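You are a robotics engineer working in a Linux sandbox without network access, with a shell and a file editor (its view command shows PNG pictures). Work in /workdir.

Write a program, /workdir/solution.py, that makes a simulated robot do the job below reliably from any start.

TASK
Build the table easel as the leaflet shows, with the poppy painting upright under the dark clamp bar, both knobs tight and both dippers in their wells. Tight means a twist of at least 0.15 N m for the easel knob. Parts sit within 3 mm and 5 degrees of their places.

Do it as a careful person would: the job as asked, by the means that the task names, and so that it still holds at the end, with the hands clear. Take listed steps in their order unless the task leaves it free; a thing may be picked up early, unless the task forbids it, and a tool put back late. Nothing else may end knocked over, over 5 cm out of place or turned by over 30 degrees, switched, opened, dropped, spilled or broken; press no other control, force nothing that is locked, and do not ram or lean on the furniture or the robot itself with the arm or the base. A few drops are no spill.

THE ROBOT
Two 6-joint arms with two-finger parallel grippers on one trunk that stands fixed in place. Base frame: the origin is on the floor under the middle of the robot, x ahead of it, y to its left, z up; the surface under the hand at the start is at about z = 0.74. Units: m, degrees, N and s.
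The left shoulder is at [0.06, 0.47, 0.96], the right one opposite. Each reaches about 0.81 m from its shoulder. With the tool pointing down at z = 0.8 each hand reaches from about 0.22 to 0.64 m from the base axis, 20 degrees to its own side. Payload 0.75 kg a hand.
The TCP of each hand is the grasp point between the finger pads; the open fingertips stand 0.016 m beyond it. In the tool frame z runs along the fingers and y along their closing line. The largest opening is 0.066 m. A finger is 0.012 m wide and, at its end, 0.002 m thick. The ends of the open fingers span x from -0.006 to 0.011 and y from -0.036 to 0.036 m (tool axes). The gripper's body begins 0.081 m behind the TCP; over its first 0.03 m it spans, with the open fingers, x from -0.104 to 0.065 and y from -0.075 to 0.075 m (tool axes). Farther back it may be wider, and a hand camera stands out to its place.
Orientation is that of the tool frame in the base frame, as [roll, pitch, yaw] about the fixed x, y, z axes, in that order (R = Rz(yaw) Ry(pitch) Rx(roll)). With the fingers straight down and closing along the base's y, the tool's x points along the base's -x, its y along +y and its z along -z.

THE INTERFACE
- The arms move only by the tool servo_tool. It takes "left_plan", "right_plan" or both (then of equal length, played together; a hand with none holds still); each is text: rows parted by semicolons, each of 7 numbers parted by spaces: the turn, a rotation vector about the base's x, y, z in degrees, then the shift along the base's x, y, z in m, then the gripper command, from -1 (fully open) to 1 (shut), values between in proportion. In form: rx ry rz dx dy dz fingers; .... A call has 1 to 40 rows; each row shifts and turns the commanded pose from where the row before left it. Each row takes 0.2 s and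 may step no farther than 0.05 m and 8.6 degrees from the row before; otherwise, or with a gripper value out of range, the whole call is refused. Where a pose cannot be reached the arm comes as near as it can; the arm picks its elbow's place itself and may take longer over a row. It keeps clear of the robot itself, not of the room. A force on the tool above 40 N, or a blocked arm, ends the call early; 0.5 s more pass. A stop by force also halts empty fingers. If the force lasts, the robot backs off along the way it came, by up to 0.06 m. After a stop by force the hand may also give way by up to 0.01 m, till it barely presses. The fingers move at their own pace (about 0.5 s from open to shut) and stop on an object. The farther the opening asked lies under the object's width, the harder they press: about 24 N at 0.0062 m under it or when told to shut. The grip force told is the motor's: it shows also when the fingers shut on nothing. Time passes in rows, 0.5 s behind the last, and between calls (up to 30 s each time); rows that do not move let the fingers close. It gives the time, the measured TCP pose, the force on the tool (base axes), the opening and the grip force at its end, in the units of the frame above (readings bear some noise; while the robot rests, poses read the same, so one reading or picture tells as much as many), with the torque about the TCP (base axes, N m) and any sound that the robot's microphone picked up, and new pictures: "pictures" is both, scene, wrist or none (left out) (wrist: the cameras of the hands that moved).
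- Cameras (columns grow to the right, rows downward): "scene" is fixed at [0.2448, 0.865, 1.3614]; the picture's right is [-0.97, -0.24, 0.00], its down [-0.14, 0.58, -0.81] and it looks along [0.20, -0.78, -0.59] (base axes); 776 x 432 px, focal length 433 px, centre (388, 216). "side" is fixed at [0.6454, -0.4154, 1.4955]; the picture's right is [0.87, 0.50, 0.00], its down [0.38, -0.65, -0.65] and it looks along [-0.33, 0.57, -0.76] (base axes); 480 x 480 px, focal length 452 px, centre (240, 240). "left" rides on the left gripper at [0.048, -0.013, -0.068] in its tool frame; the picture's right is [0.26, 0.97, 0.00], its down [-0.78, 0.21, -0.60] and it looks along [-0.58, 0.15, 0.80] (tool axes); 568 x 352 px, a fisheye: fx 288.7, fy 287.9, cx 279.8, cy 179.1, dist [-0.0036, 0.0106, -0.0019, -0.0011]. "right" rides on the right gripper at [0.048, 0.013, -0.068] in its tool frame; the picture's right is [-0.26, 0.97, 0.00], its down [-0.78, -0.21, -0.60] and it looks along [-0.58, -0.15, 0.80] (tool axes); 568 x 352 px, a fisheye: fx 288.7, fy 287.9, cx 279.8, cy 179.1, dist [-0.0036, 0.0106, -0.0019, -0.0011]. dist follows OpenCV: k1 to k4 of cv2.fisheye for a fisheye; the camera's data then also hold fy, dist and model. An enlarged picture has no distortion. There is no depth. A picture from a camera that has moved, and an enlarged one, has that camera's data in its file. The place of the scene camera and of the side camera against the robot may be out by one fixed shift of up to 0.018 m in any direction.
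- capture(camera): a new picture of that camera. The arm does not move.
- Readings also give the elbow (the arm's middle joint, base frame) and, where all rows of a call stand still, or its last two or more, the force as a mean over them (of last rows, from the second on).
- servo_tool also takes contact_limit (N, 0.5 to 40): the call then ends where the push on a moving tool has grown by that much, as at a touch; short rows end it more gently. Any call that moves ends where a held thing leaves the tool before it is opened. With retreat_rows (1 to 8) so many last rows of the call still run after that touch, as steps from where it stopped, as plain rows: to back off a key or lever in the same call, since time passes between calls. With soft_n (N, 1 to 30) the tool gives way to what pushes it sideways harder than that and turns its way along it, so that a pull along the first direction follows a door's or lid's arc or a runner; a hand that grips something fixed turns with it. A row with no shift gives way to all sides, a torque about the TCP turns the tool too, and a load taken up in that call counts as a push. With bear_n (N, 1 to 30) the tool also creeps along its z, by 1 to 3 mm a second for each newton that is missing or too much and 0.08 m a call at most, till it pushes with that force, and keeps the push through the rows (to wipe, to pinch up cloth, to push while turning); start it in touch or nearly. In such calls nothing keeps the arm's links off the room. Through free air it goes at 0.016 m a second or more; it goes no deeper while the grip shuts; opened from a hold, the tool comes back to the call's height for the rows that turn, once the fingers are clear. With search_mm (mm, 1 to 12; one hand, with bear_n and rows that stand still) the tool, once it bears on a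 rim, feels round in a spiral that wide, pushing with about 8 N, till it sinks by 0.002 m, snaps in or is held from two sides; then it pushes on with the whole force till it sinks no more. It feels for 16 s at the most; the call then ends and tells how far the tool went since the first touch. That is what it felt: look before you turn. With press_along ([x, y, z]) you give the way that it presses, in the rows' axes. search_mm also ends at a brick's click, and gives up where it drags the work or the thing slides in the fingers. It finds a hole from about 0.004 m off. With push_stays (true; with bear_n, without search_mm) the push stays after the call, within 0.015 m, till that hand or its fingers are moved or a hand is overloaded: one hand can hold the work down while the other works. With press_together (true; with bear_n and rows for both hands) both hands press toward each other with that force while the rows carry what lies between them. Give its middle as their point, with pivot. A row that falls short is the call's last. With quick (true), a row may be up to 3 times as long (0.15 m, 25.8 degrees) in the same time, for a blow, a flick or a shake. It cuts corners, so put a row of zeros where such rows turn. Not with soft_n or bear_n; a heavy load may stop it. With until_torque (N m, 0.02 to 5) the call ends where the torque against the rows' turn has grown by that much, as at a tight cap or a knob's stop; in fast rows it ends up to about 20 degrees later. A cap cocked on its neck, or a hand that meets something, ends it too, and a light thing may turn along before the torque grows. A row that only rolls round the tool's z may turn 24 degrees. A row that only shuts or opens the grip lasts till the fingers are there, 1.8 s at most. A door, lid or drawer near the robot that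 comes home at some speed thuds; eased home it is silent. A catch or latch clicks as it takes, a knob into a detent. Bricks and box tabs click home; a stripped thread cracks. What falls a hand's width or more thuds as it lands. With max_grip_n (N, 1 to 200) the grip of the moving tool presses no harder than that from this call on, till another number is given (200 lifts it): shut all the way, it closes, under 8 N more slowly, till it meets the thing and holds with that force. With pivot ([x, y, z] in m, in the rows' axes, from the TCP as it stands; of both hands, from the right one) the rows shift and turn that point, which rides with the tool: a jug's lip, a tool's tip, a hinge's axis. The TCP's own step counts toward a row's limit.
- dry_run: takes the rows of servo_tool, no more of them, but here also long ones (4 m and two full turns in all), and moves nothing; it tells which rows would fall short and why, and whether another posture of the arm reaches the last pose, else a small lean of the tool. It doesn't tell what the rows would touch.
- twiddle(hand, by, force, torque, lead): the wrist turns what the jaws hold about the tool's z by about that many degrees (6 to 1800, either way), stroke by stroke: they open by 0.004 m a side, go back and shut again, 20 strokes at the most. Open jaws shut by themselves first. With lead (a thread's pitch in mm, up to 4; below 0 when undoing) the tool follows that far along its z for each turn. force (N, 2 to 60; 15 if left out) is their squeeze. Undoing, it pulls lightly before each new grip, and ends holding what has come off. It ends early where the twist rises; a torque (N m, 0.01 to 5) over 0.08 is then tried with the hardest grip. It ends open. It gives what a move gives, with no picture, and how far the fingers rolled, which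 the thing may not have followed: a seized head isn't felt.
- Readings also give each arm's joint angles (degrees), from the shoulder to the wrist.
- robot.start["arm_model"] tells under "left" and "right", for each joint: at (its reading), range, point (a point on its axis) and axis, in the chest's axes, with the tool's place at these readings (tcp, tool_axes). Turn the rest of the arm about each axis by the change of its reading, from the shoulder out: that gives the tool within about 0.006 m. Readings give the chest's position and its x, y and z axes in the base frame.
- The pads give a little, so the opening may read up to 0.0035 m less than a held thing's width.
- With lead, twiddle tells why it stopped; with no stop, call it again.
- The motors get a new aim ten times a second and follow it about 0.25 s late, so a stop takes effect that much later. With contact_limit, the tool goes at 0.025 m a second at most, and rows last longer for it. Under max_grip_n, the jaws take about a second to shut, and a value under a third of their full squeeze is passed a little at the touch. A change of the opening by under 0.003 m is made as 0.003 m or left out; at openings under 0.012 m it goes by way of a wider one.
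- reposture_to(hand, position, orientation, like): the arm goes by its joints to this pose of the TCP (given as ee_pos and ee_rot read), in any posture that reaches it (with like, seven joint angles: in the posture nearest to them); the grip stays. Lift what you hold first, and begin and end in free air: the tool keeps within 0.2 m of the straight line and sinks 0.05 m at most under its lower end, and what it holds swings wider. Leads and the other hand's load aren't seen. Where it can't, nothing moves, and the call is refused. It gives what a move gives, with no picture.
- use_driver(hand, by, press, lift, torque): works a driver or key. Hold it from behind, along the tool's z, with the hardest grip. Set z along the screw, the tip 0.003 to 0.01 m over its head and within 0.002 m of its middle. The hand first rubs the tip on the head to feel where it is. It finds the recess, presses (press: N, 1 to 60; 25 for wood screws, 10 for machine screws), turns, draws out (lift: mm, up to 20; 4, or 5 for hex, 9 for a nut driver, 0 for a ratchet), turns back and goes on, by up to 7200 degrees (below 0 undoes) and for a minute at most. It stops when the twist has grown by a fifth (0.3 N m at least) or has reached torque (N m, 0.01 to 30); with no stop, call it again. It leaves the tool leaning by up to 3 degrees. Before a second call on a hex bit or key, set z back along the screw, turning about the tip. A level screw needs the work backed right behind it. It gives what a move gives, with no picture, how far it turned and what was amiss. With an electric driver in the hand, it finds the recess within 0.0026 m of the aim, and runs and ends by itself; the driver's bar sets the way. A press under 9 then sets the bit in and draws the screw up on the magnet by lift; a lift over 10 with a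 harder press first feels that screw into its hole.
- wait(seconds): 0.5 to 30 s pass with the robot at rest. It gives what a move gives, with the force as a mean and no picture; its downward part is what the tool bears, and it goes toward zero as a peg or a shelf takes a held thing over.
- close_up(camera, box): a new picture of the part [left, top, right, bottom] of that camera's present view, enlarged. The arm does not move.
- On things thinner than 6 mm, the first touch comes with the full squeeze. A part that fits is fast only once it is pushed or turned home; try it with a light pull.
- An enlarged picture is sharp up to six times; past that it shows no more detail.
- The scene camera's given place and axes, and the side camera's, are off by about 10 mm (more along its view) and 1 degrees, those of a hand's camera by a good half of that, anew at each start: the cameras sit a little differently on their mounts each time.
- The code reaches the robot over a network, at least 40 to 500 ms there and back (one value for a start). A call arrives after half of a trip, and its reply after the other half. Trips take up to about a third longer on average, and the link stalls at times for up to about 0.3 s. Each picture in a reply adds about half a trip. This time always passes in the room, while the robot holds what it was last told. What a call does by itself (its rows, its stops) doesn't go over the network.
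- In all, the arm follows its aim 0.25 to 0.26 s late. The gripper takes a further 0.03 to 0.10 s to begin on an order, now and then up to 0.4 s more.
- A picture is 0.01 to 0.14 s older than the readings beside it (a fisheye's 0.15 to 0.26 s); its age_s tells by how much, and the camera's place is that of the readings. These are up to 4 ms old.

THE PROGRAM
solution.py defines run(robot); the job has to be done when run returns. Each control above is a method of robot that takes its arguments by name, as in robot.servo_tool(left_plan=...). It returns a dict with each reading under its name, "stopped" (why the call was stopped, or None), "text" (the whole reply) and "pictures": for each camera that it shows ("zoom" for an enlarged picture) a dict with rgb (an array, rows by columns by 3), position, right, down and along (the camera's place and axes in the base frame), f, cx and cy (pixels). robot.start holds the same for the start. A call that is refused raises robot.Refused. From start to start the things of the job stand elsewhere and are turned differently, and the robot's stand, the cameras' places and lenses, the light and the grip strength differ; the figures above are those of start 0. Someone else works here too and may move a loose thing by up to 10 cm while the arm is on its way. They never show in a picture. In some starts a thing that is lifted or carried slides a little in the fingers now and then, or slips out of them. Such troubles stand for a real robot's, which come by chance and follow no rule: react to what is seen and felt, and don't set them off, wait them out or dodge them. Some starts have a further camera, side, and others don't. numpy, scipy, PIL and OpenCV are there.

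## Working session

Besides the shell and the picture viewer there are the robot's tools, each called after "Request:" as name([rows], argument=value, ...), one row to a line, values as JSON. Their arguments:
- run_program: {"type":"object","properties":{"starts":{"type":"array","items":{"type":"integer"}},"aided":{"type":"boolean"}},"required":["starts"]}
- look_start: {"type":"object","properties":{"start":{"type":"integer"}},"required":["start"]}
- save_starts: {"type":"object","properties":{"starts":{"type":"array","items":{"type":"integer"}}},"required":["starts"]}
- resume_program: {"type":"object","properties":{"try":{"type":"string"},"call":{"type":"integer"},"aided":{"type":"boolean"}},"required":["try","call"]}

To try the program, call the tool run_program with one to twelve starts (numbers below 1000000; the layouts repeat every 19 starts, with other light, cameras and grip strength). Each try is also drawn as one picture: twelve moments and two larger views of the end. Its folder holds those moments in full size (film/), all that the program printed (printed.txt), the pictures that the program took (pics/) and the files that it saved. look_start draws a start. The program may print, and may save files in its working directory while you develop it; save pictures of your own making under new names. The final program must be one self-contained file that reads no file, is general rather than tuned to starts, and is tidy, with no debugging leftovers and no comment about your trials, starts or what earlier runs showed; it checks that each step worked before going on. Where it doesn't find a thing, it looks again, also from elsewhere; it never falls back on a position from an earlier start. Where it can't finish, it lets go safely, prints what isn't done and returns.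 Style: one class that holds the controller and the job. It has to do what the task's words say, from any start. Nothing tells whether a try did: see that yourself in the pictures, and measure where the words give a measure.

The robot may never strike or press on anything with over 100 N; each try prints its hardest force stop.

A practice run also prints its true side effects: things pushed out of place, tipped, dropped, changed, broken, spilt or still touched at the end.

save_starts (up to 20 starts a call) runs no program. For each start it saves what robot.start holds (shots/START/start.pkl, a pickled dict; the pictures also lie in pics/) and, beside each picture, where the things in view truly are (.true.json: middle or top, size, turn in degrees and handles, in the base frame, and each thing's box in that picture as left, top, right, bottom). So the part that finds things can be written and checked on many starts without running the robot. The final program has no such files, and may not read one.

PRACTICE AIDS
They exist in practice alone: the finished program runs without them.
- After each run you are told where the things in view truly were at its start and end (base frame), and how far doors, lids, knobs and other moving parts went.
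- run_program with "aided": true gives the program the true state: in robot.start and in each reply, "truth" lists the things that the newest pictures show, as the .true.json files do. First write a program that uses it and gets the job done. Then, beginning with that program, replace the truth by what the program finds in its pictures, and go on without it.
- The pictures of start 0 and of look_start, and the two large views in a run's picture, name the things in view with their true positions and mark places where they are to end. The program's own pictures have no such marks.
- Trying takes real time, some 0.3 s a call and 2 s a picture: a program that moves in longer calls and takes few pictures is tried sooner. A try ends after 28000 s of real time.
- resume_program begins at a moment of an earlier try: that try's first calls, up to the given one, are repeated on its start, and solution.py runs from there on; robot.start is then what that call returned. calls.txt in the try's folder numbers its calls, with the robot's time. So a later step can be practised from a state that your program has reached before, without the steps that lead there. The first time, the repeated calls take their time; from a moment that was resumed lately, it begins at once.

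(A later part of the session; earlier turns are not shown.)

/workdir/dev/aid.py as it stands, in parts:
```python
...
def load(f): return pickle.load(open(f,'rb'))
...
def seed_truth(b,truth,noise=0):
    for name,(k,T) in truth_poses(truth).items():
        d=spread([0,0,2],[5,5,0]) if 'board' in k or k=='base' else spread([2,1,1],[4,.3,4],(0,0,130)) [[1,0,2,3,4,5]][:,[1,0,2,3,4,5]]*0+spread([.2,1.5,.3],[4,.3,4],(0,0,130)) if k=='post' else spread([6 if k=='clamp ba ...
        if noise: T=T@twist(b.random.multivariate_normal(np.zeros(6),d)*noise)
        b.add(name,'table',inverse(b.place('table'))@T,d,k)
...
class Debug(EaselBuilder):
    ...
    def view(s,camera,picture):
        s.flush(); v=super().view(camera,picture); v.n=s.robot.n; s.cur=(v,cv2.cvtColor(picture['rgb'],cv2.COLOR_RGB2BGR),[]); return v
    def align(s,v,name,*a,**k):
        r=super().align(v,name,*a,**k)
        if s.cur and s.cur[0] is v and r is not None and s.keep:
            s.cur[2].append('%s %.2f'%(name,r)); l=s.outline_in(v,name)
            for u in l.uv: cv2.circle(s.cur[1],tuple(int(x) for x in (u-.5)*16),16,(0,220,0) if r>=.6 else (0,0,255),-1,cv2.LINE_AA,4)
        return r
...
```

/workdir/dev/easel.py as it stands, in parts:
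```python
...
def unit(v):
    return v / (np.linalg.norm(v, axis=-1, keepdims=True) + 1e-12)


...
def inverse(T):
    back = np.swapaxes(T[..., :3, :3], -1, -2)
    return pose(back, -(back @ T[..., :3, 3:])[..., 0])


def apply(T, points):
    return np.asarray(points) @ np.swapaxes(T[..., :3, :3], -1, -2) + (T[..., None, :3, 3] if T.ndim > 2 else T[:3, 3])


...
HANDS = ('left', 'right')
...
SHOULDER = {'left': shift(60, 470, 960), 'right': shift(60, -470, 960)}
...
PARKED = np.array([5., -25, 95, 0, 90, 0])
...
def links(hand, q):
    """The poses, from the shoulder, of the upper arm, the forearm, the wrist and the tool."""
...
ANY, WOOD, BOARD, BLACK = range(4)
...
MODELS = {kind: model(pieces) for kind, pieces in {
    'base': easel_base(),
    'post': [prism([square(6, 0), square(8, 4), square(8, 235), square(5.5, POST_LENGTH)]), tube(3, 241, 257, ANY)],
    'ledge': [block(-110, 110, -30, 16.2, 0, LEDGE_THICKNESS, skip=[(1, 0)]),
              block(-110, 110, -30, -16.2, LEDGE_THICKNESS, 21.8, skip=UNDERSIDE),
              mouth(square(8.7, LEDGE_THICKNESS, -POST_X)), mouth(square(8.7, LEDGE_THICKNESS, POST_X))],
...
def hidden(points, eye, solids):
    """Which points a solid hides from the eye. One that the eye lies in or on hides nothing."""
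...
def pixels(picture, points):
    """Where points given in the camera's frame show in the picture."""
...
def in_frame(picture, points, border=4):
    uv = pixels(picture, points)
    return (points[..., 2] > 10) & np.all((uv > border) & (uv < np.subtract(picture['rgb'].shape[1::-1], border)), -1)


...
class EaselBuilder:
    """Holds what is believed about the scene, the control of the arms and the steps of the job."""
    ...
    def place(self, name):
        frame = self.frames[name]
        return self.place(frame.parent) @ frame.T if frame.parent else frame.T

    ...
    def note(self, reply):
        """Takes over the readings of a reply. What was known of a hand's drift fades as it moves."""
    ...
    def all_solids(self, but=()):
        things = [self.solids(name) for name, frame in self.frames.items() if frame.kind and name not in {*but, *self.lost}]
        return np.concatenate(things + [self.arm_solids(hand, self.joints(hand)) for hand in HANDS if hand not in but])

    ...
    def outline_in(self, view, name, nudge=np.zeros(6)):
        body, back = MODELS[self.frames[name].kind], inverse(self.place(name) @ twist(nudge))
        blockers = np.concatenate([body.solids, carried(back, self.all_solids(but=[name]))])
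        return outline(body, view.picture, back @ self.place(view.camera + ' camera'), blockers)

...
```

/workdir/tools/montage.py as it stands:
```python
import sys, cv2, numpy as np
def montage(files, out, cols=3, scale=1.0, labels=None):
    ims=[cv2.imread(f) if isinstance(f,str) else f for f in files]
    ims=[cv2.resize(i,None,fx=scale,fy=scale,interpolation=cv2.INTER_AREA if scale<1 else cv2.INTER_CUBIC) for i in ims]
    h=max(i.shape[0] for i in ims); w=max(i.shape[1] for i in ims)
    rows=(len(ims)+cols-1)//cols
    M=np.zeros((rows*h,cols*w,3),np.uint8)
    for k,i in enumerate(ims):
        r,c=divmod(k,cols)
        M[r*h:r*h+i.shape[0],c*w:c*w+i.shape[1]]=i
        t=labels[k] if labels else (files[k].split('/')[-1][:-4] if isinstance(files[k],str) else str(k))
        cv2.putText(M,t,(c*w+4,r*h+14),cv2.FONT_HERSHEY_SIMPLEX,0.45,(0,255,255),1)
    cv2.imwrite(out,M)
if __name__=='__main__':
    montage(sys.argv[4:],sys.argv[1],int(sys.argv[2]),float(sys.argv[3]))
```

View /workdir/view/a.png

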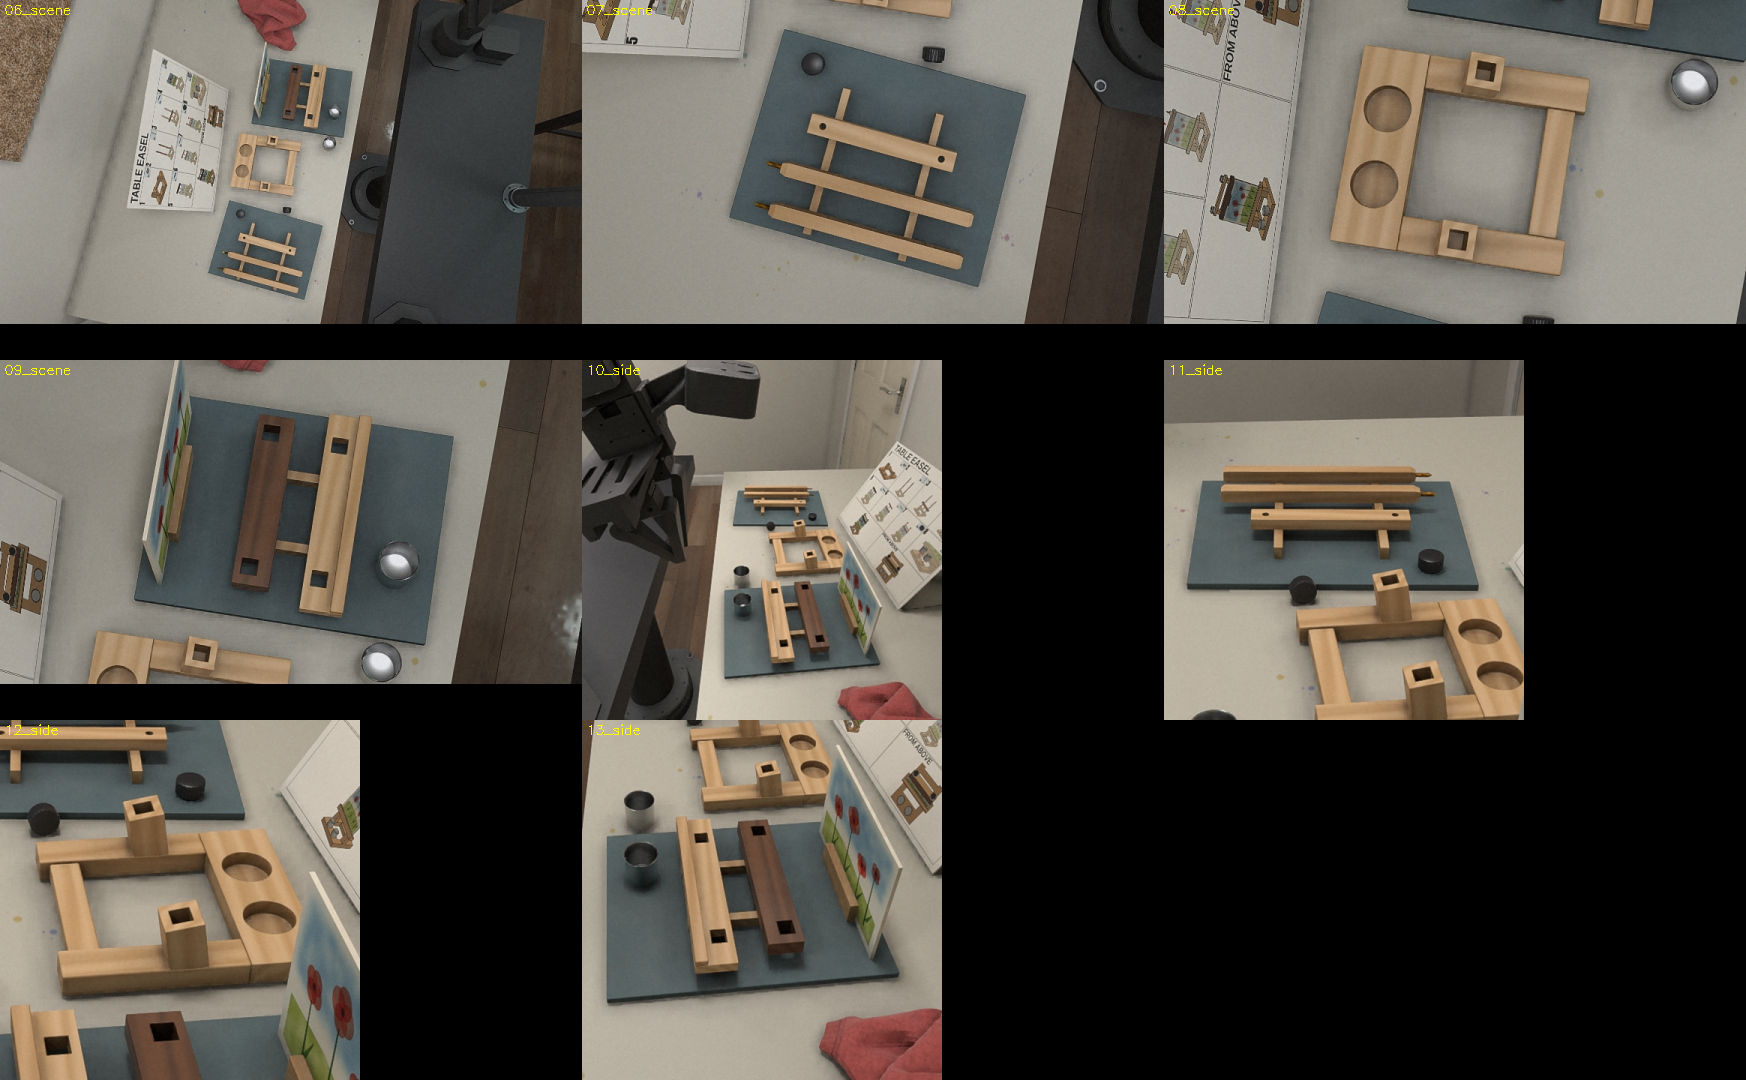

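View /workdir/view/b.png

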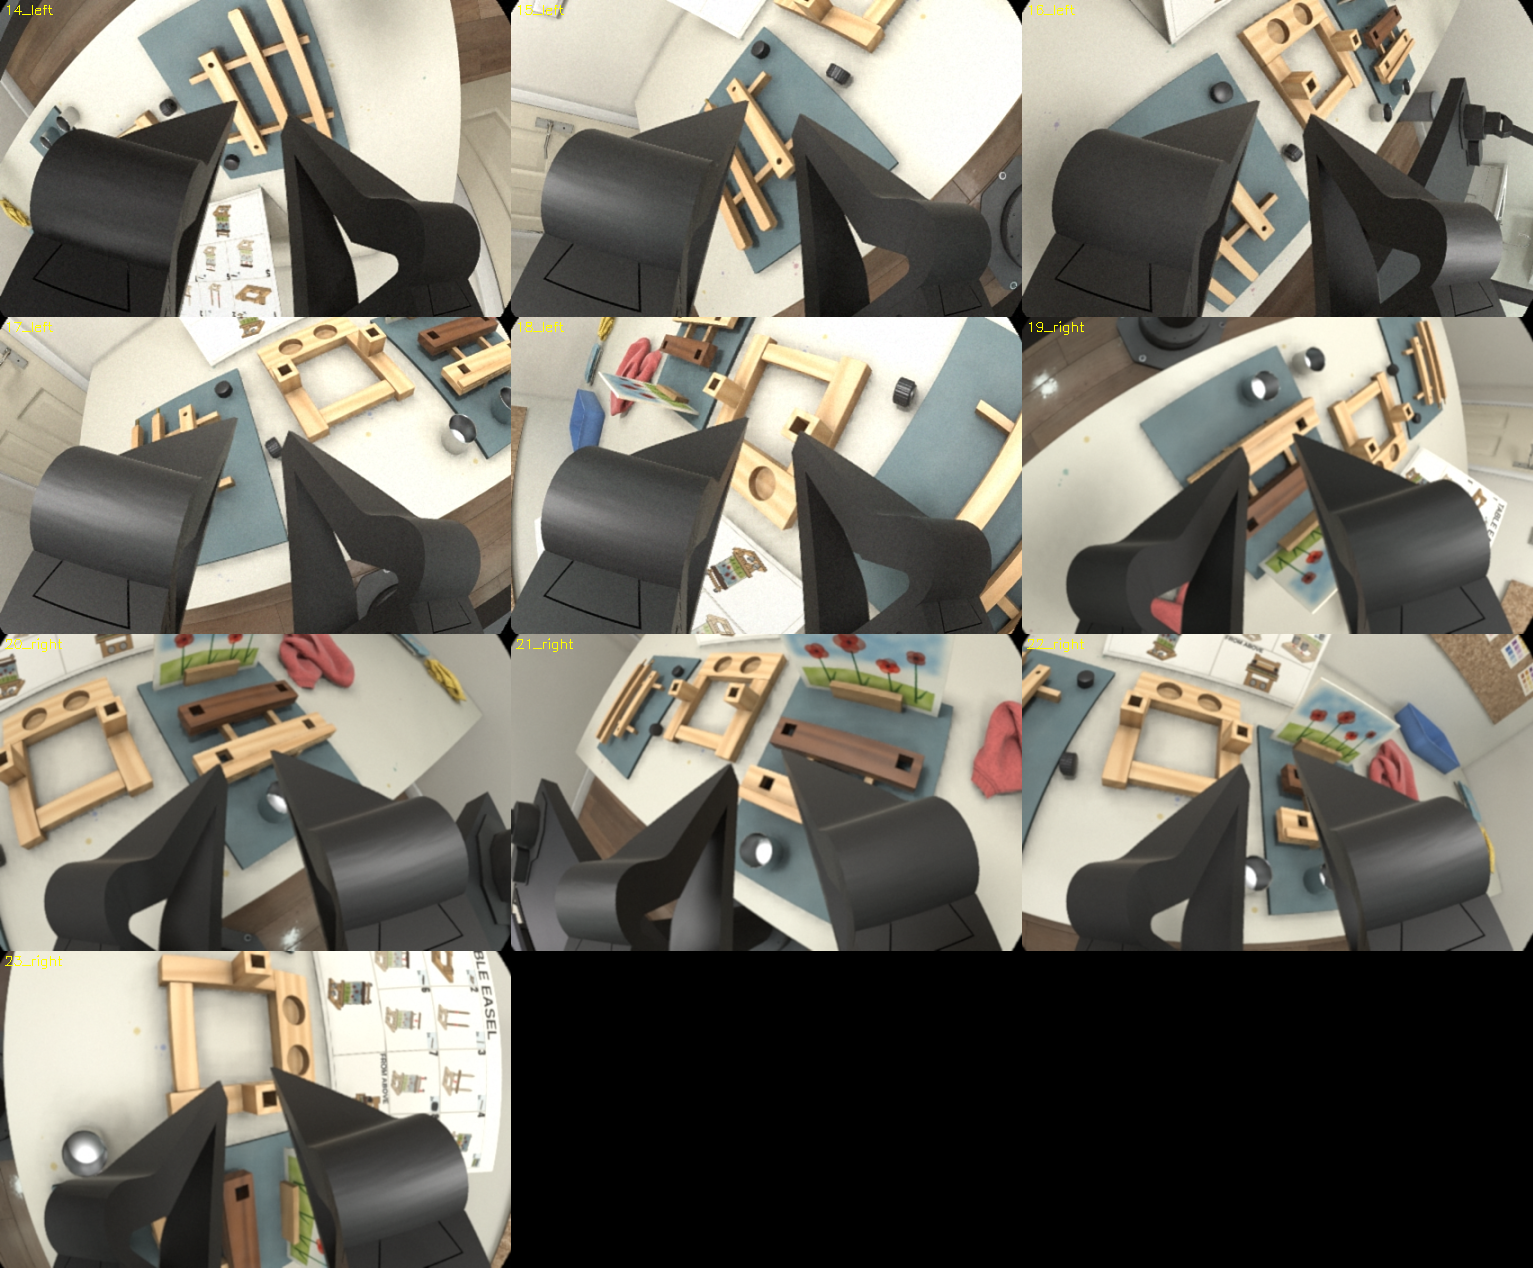

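```bash
cd /workdir/dev; cat lay.py | head -n 12; cat > col.py <<'E'
from aid import *
from aided import full_truth
class Fake:
    def __init__(s,st): s.start=st
S={}
for f in sorted(glob.glob('/workdir/runs/025_start*/views.pk')):
    D=load(f); b=EaselBuilder(Fake(D['start'])); seed_truth(b,D['truth'])
    things=[n for n,fr in b.frames.items() if fr.parent=='table']; out=''
    for c,p,r in D['views'][6:]:
        b.note(r); v=b.view(c,p)
        t=v.tones[::3,::3].reshape(-1,3); t=t[p['rgb'][::3,::3].max(2).ravel()<256]; lvl=np.percentile(t[:,0],90)
        res={}
        for n in sorted(things,key=lambda n:-len(b.outline_in(v,n).uv)): res[n]=b.align(v,n)
        out+=' %s%.1f:%d/%d'%(c[:2],lvl,sum((x or 0)>=.6 for x in res.values()),sum(x is not None for x in res.values()))
        eye=b.place(c+' camera'); sol=b.all_solids()
        for n in things:
            if (res[n] or 0)<.7: continue
            s=MODELS[b.frames[n].kind].samples; T=b.place(n)
            for m,k in((s[:,6:9],s[:,9:12]),(s[:,9:12],s[:,6:9])):
                P=apply(T,s[:,:3]-3*k+.3*m); N=m@T[:3,:3].T; ok=((N*unit(eye[:3,3]-P)).sum(1)>.2)
                if 'board' in n: ok&=s[:,13]==BOARD
                Q=apply(inverse(eye),P); ok&=in_frame(p,Q)&~hidden(P,eye[:3,3],sol); uv=pixels(p,Q[ok]).astype(int)
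                for up in (0,1):
                    w=(N[ok,2]>.7)==up; S.setdefault((b.frames[n].kind.split()[-1],up,c in HANDS),[]).append(v.tones[uv[w,1],uv[w,0]]-[lvl,0,0])
    print(f[14:25],out,flush=True)
for k in sorted(S):
    a=np.concatenate(S[k]); print(k,len(a),*[np.percentile(a[:,i],[5,25,50,75,95]) for i in range(3)])
pickle.dump(S,open('/tmp/col.pk','wb'))
E
python col.py
```

```text
import json,pickle
from aid import *
def truth(i):
    T={}
    for c in ['scene','side','left','right']:
        try:
            for t in json.load(open(f'/workdir/shots/{i}/pics/000_{c}.true.json'))['things']: T[(t['name'],tuple(t['centre']))]=t
        except FileNotFoundError: pass
    L=list(T.values())
    if not any('board' in t['name'] and t['size'][2]<.03 for t in L):
        h=[t for t in L if 'head' in t['name']][0]; c=np.array(h['centre'])+turn(Z,h['yaw'])[:3,:3]@[0,.02,0]
        L.append(dict(name='easel parts board',centre=[c[0],c[1],.752],size=[.24,.32,.025],yaw=h['yaw']-90))
025_start0/  sc5.4:12/12 sc5.4:7/7 sc5.4:7/7 sc5.3:6/6 si5.3:12/12 si5.3:7/7 si5.4:7/8 si5.3:7/7 le5.3:9/9 le5.4:7/7 le5.3:9/9 le5.3:12/12 le5.3:8/9 ri5.4:2/9 ri5.4:1/5 ri5.5:0/8 ri5.4:1/8 ri5.5:0/10
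025_start1/  sc5.4:12/12 sc5.4:7/7 sc5.3:6/7 sc5.3:5/6 si5.4:12/12 si5.4:7/7 si5.5:7/7 si5.4:12/12 le5.5:4/6 le5.4:6/6 le5.4:12/12 le5.3:7/7 le5.5:6/7 ri5.3:7/10 ri5.3:11/12 ri5.4:9/10 ri5.2:10/12 ri5.3:8/8
025_start15  sc5.4:12/12 sc5.3:6/7 sc5.4:7/8 sc5.3:6/6 si5.5:11/11 si5.4:7/7 si5.4:4/4 si5.4:5/5 le5.4:6/7 le5.5:7/7 le5.4:10/10 le5.4:12/12 le5.4:6/7 ri5.3:5/6 ri5.3:11/12 ri5.4:8/8 ri5.2:9/11 ri5.3:8/8
025_start16  sc5.4:12/12 sc5.4:7/7 sc5.3:5/5 sc5.3:6/6 si5.4:12/12 si5.3:7/7 si5.3:8/8 si5.3:8/8 le5.6:7/7 le5.6:2/7 le5.6:6/6 le5.5:9/10 le5.5:4/4 ri5.3:6/9 ri5.3:10/10 ri5.3:10/11 ri5.2:10/11 ri5.3:9/9
025_start17  sc5.3:10/10 sc5.3:7/7 sc5.3:6/6 sc5.3:4/4 si5.3:12/12 si5.3:7/7 si5.3:6/6 si5.3:6/6 le5.5:7/7 le5.4:8/8 le5.4:7/8 le5.4:12/12 le5.5:4/4 ri5.5:6/6 ri5.4:11/11 ri5.5:8/8 ri5.5:10/10 ri5.5:5/5
025_start2/  sc5.4:11/12 sc5.4:7/7 sc5.4:8/8 sc5.4:5/6 si5.4:12/12 si5.4:7/7 si5.3:8/9 si5.3:6/6 le5.4:9/9 le5.5:7/7 le5.4:11/12 le5.5:9/9 le5.5:5/5 ri5.4:6/9 ri5.5:9/9 ri5.5:9/9 ri5.4:7/9 ri5.4:8/9
025_start3/  sc5.2:12/12 sc5.2:7/7 sc5.2:3/3 sc5.1:6/6 si5.3:12/12 si5.3:7/7 si5.2:8/8 si5.3:6/6 le5.6:7/8 le5.6:6/7 le5.5:10/11 le5.5:10/11 le5.6:5/6 ri5.5:3/12 ri5.4:3/5 ri5.4:1/11 ri5.4:8/10 ri5.6:1/3
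025_start5/  sc5.4:1/1 sc5.3:0/1 sc5.3:1/1 si5.4:12/12 si5.4:12/12 si5.5:7/7 si5.4:6/6 le5.3:8/8 le5.3:7/7 le5.4:10/10 le5.4:9/9 le5.4:7/7 ri5.4:12/12 ri5.5:5/5 ri5.4:11/11 ri5.4:11/11 ri5.4:7/9
025_start7/  sc5.3:12/12 sc5.3:7/7 sc5.3:4/4 sc5.3:5/5 si5.3:12/12 si5.3:7/7 si5.3:10/10 si5.3:12/12 le5.4:5/8 le5.4:7/7 le5.4:7/8 le5.4:8/9 le5.4:7/7 ri5.3:8/9 ri5.4:6/6 ri5.5:6/6 ri5.3:10/11 ri5.4:10/10
025_start8/  sc5.3:12/12 sc5.3:7/7 sc5.3:7/7 sc5.3:6/6 si5.3:12/12 si5.2:7/7 si5.2:3/3 si5.2:5/5 le5.3:5/7 le5.4:10/10 le5.3:12/12 le5.3:10/10 le5.3:10/10 ri5.4:4/10 ri5.3:6/6 ri5.3:9/11 ri5.3:8/8 ri5.4:9/9
025_start9/  sc5.4:9/9 sc5.4:3/4 sc5.4:2/2 sc5.4:4/4 si5.4:12/12 si5.4:9/9 si5.4:9/10 si5.4:6/6 le5.3:6/8 le5.3:5/6 le5.2:12/12 le5.2:12/12 le5.3:9/9 ri5.6:7/11 ri5.4:9/10 ri5.5:10/11 ri5.6:11/11 ri5.6:9/9
('bar', 0, False) 2039 [-1.49 -1.31 -1.19 -1.06 -0.79] [-0.02  0.14  0.3   0.4   0.49] [-0.    0.1   0.19  0.24  0.29]
('bar', 0, True) 1964 [-1.42 -1.22 -1.1  -0.96 -0.72] [-0.01  0.16  0.3   0.42  0.51] [0.01 0.11 0.19 0.25 0.3 ]
('bar', 1, False) 3028 [-1.   -0.82 -0.73 -0.65 -0.5 ] [0.18 0.27 0.35 0.41 0.49] [0.14 0.19 0.22 0.25 0.28]
('bar', 1, True) 2769 [-0.99 -0.81 -0.72 -0.62 -0.41] [0.14 0.3  0.37 0.42 0.49] [0.12 0.2  0.23 0.26 0.29]
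('base', 0, False) 8822 [-1.02 -0.84 -0.7  -0.58 -0.35] [0.19 0.33 0.39 0.45 0.53] [0.09 0.15 0.17 0.2  0.23]
('base', 0, True) 9187 [-0.9  -0.73 -0.61 -0.48 -0.29] [0.15 0.28 0.39 0.44 0.5 ] [0.07 0.13 0.17 0.19 0.22]
('base', 1, False) 13725 [-0.21 -0.13 -0.08 -0.03  0.04] [0.23 0.29 0.32 0.35 0.4 ] [0.11 0.13 0.14 0.16 0.17]
('base', 1, True) 14850 [-0.22 -0.1  -0.05 -0.    0.05] [0.16 0.25 0.29 0.32 0.36] [0.03 0.1  0.13 0.14 0.16]
('board', 0, False) 1697 [-1.73 -1.33 -1.22 -1.12 -0.8 ] [-0.19 -0.16 -0.13 -0.09  0.01] [-0.15 -0.12 -0.1  -0.08 -0.02]
('board', 0, True) 1210 [-1.32 -1.19 -1.09 -0.92 -0.49] [-0.19 -0.15 -0.11 -0.07 -0.01] [-0.14 -0.11 -0.09 -0.06 -0.02]
('board', 1, False) 2470 [-0.65 -0.54 -0.5  -0.47 -0.41] [-0.24 -0.22 -0.21 -0.19 -0.13] [-0.16 -0.14 -0.13 -0.12 -0.08]
('board', 1, True) 2769 [-0.67 -0.51 -0.45 -0.39 -0.27] [-0.23 -0.21 -0.19 -0.15 -0.05] [-0.15 -0.13 -0.12 -0.09 -0.03]
('dipper', 0, False) 1581 [-1.37 -1.09 -0.94 -0.72 -0.3 ] [-0.26 -0.23 -0.2  -0.12  0.01] [-0.18 -0.15 -0.12 -0.07  0.  ]
('dipper', 0, True) 1300 [-1.18 -0.96 -0.83 -0.58 -0.28] [-0.25 -0.22 -0.18 -0.07  0.  ] [-0.17 -0.14 -0.11 -0.04  0.  ]
('dipper', 1, False) 2079 [-1.79 -1.38 -1.11 -0.69  0.18] [-0.17 -0.11 -0.09 -0.07  0.  ] [-0.1  -0.05 -0.03 -0.02  0.01]
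('dipper', 1, True) 1870 [-1.59 -1.2  -0.91 -0.58  0.01] [-0.14 -0.11 -0.09 -0.05  0.01] [-0.08 -0.04 -0.03 -0.01  0.01]
('knob', 0, False) 1793 [-1.9  -1.66 -1.5  -1.3  -0.88] [-0.25 -0.19 -0.14 -0.08  0.02] [-0.16 -0.11 -0.08 -0.03  0.01]
('knob', 0, True) 2245 [-1.69 -1.51 -1.35 -1.13 -0.77] [-0.22 -0.18 -0.13 -0.06  0.02] [-0.14 -0.11 -0.06 -0.02  0.02]
('knob', 1, False) 2497 [-1.25 -1.13 -1.02 -0.84 -0.49] [-0.15 -0.1  -0.08 -0.06 -0.02] [-0.08 -0.03 -0.02 -0.01  0.01]
('knob', 1, True) 2960 [-1.17 -1.06 -0.98 -0.83 -0.49] [-0.14 -0.1  -0.08 -0.07 -0.03] [-0.08 -0.04 -0.02 -0.01  0.01]
('ledge', 0, False) 2504 [-1.16 -0.87 -0.67 -0.56 -0.4 ] [0.14 0.27 0.4  0.47 0.68] [0.06 0.13 0.18 0.21 0.29]
('ledge', 0, True) 1981 [-1.14 -0.83 -0.63 -0.51 -0.38] [0.1  0.25 0.37 0.45 0.64] [0.05 0.12 0.17 0.2  0.28]
('ledge', 1, False) 3995 [-0.25 -0.16 -0.1  -0.05  0.02] [0.23 0.28 0.32 0.36 0.41] [0.11 0.13 0.15 0.16 0.18]
('ledge', 1, True) 3373 [-0.27 -0.14 -0.08 -0.02  0.05] [0.19 0.26 0.3  0.33 0.39] [0.07 0.12 0.14 0.15 0.17]
('painting', 0, False) 2206 [-0.93 -0.5  -0.31 -0.18 -0.07] [-0.06 -0.01  0.06  0.12  0.38] [-0.05 -0.02  0.02  0.05  0.18]
('painting', 0, True) 1071 [-0.87 -0.44 -0.2  -0.12 -0.06] [-0.08 -0.04 -0.01  0.05  0.35] [-0.04 -0.02 -0.    0.02  0.16]
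('painting', 1, False) 1094 [-0.01  0.14  0.18  0.22  0.27] [-0.08 -0.02  0.01  0.03  0.07] [-0.04 -0.01  0.    0.01  0.05]
('painting', 1, True) 459 [-0.19 -0.01  0.06  0.12  0.19] [-0.12 -0.06 -0.03 -0.01  0.01] [-0.04 -0.02 -0.01 -0.    0.02]
('post', 0, False) 2042 [-1.23 -0.99 -0.89 -0.8  -0.69] [0.23 0.36 0.42 0.5  0.69] [0.12 0.17 0.19 0.22 0.29]
('post', 0, True) 1484 [-1.09 -0.93 -0.82 -0.73 -0.6 ] [0.21 0.32 0.42 0.49 0.54] [0.11 0.16 0.19 0.22 0.24]
('post', 1, False) 2458 [-0.22 -0.17 -0.12 -0.08 -0.01] [0.25 0.3  0.33 0.37 0.42] [0.12 0.15 0.16 0.17 0.19]
('post', 1, True) 2123 [-0.32 -0.18 -0.13 -0.08 -0.02] [0.2  0.29 0.32 0.36 0.4 ] [0.08 0.13 0.15 0.16 0.18]
('rail', 0, False) 1456 [-1.19 -0.99 -0.76 -0.68 -0.59] [0.16 0.3  0.37 0.44 0.62] [0.07 0.14 0.17 0.19 0.25]
('rail', 0, True) 1774 [-1.14 -0.87 -0.7  -0.6  -0.49] [0.08 0.24 0.34 0.42 0.5 ] [0.03 0.12 0.16 0.19 0.22]
('rail', 1, False) 2668 [-0.16 -0.11 -0.07 -0.02  0.05] [0.21 0.28 0.31 0.35 0.39] [0.1  0.13 0.14 0.16 0.17]
('rail', 1, True) 3286 [-0.23 -0.11 -0.07 -0.02  0.04] [0.14 0.23 0.28 0.31 0.36] [0.02 0.09 0.12 0.14 0.16]
```

```bash
cd /workdir/dev; cat > sv2.py <<'E'
from aid import *
for f in glob.glob('/tmp/sv/*'): os.remove(f)
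for f in sorted(glob.glob('/workdir/runs/025_start*/views.pk')):
    D=load(f); c,p,r=D['views'][6]; cv2.imwrite('/tmp/sv/%02d.png'%int(f.split('start')[1].split('/')[0]),p['rgb'][...,::-1])
for i in range(19):
    s=load(f'/workdir/shots/{i}/start.pkl'); print(i,*[np.round(np.array(s['pictures'][c]['position'])*1000) for c in('scene','side')],np.round(np.array(s['left_ee_pos'])*1000),np.round(np.array(s['right_ee_pos'])*1000))
print((SHOULDER['left']@links('left',PARKED)[3])[:3])
E
python sv2.py; cd ..; python tools/montage.py view/a.png 4 0.55 /tmp/sv/*
```

```text
0 [ 245.  865. 1361.] [ 645. -415. 1496.] [481. 353. 991.] [ 337. -108. 1049.]
1 [-158. 1334. 1822.] [ 238. -408. 1539.] [ 331.  256. 1046.] [ 340. -100. 1005.]
2 [ 890. -598. 1824.] [ 382. 1050. 1701.] [359. 215. 989.] [ 337. -108. 1025.]
3 [ 459.  158. 1768.] [ 391. -691. 1340.] [ 272.  101. 1081.] [ 323. -145. 1051.]
4 [ 166.  452. 1584.] [ 750. -474. 1583.] [332. 122. 996.] [ 370. -195.  994.]
5 [ 243. -609. 1442.] [ 847.  568. 1441.] [ 318.  155. 1066.] [ 311. -170. 1063.]
6 [ 706. -533. 1529.] [ 176.  529. 1530.] [ 264.  122. 1070.] [ 267. -113. 1077.]
7 [ 442.  184. 1759.] [ 195. -727. 1357.] [ 279.   78. 1062.] [ 312. -167. 1074.]
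8 [ 764.  467. 1556.] [ -55. 1087. 2107.] [378. 178. 992.] [ 332. -122. 1019.]
9 [ 185. -841. 1622.] [-440. 1672. 1996.] [ 369.  197. 1022.] [ 280.  -77. 1072.]
10 [ 849. -639. 1370.] [-414.  868. 1997.] [ 350.   49. 1014.] [ 439. -343.  999.]
11 [ 724.  544. 1527.] [  29. -958. 2066.] [ 344.  239. 1084.] [340. -96. 983.]
12 [ 697.  305. 1601.] [ -15. -941. 2202.] [ 290.   23. 1039.] [ 446. -312. 1026.]
13 [ 333.  298. 1716.] [ 954. -782. 1691.] [ 341.   96. 1028.] [ 369. -198. 1042.]
14 [ 493.  794. 1331.] [-220. 1741. 1933.] [ 323.  146. 1033.] [ 273.  -99. 1076.]
15 [  100. -1343.  1755.] [ 318. -490. 1624.] [ 345.   84. 1002.] [ 315. -162. 1091.]
16 [ 465.  662. 1374.] [ 772. -635. 1468.] [ 346.   76. 1037.] [ 464. -338. 1018.]
17 [ 167. -714. 1859.] [ 829.  361. 1586.] [ 342.   95. 1035.] [ 315. -163. 1061.]
18 [-546. 1267. 1706.] [ 839.  575. 1502.] [ 445.  312. 1011.] [348. -62. 999.]
[[  -0.94    0.09    0.34  336.75]
 [   0.08    1.     -0.03  445.79]
 [  -0.34    0.     -0.94 1172.2 ]]
```

View /workdir/view/a.png

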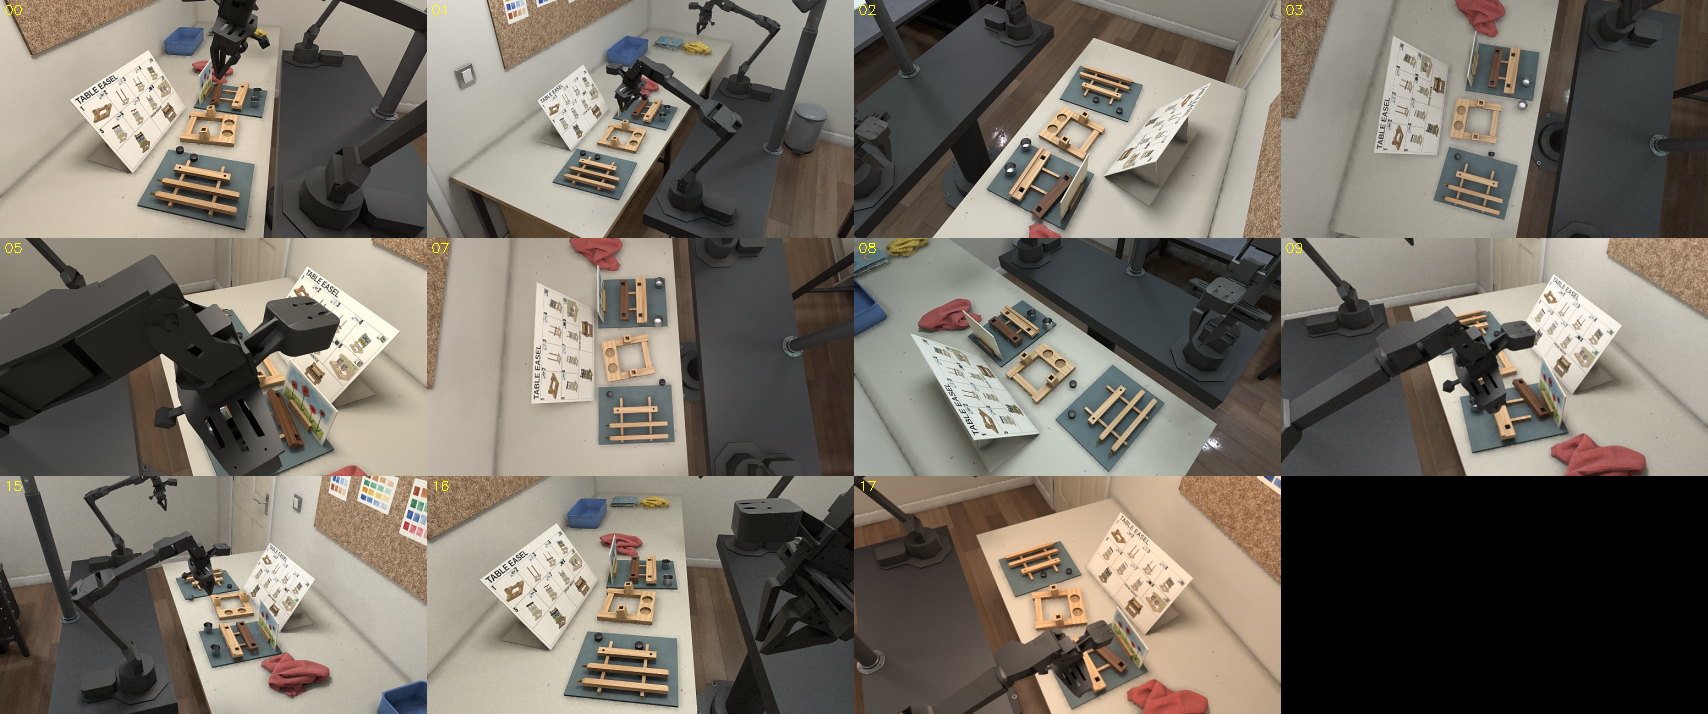

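```bash
cd /workdir/dev; cat > marks.py <<'E'
from aid import *
class Fake:
    def __init__(s,st): s.start=st
S={}
pts={'post':[('stud',[0,0,250],None)],'painting':[('grass',[x,-2.3,12],-Y) for x in(-80,-65,65,80)]+[('sky',[x,-2.3,138],-Y) for x in(-80,-40,0,40,80)]+[('back',[x,2.3,z],Y) for x in(-70,0,70) for z in (60,120)],'knob':[('top',[0,0,18],Z)]}
for f in sorted(glob.glob('/workdir/runs/025_start*/views.pk')):
    D=load(f); b=EaselBuilder(Fake(D['start'])); seed_truth(b,D['truth'])
    things=[n for n,fr in b.frames.items() if fr.parent=='table']; out=''
    for c,p,r in D['views'][6:14]:
        if c in HANDS: continue
        b.note(r); v=b.view(c,p); lvl=np.percentile(v.tones[::3,::3,0],90)
        res={n:b.align(v,n) for n in sorted(things,key=lambda n:-len(b.outline_in(v,n).uv))}
        eye=b.place(c+' camera')
        for n in things:
            if (res[n] or 0)<.7: continue
            for tag,P,N in pts.get(b.frames[n].kind,[]):
                T=b.place(n); P=apply(T,[P]); Q=apply(inverse(eye),P)
                if in_frame(p,Q)[0] and not hidden(P,eye[:3,3],b.all_solids([n]))[0] and (N is None or (T[:3,:3]@N)@unit(eye[:3,3]-P[0])>.2):
                    u=pixels(p,Q)[0].astype(int); S.setdefault(tag,[]).append(v.tones[u[1],u[0]]-[lvl,0,0])
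for k,a in S.items(): a=np.array(a); print(k,len(a),*[np.percentile(a[:,i],[5,25,50,75,95]) for i in range(3)])
E
python marks.py; cd ..; python - <<'E'
import pickle,cv2,numpy as np
D=pickle.load(open('/workdir/runs/025_start3/views.pk','rb'))
ims=[]
for i,(x,y) in {7:(468,72),11:(185,305),12:(58,132),15:(365,82),17:(303,145),18:(438,82),22:(50,145),21:(160,106)}.items():
    im=D['views'][i][1]['rgb'][...,::-1]; c=cv2.getRectSubPix(np.ascontiguousarray(im),(56,56),(x,y)); ims.append(cv2.resize(np.clip(c*1.6,0,255).astype('uint8'),None,fx=4,fy=4,interpolation=cv2.INTER_CUBIC))
cv2.imwrite('view/a.png',np.hstack(ims))
E
```

```text
stud 88 [-1.54 -1.17 -0.94 -0.76 -0.43] [0.15 0.41 0.77 1.05 1.35] [0.07 0.16 0.22 0.29 0.37]
grass 67 [-0.92 -0.81 -0.69 -0.6  -0.41] [0.21 0.27 0.29 0.35 0.39] [-0.11 -0.08 -0.07 -0.05  0.17]
sky 78 [-0.47 -0.39 -0.33 -0.29 -0.24] [-0.31 -0.28 -0.21 -0.19 -0.15] [-0.18 -0.16 -0.13 -0.11 -0.1 ]
top 106 [-1.15 -1.1  -1.04 -0.91 -0.53] [-0.1  -0.09 -0.08 -0.07 -0.05] [-0.03 -0.02 -0.01 -0.    0.01]
back 48 [-0.43 -0.38 -0.35 -0.32 -0.29] [0.14 0.15 0.16 0.16 0.17] [0.04 0.05 0.06 0.06 0.07]
```

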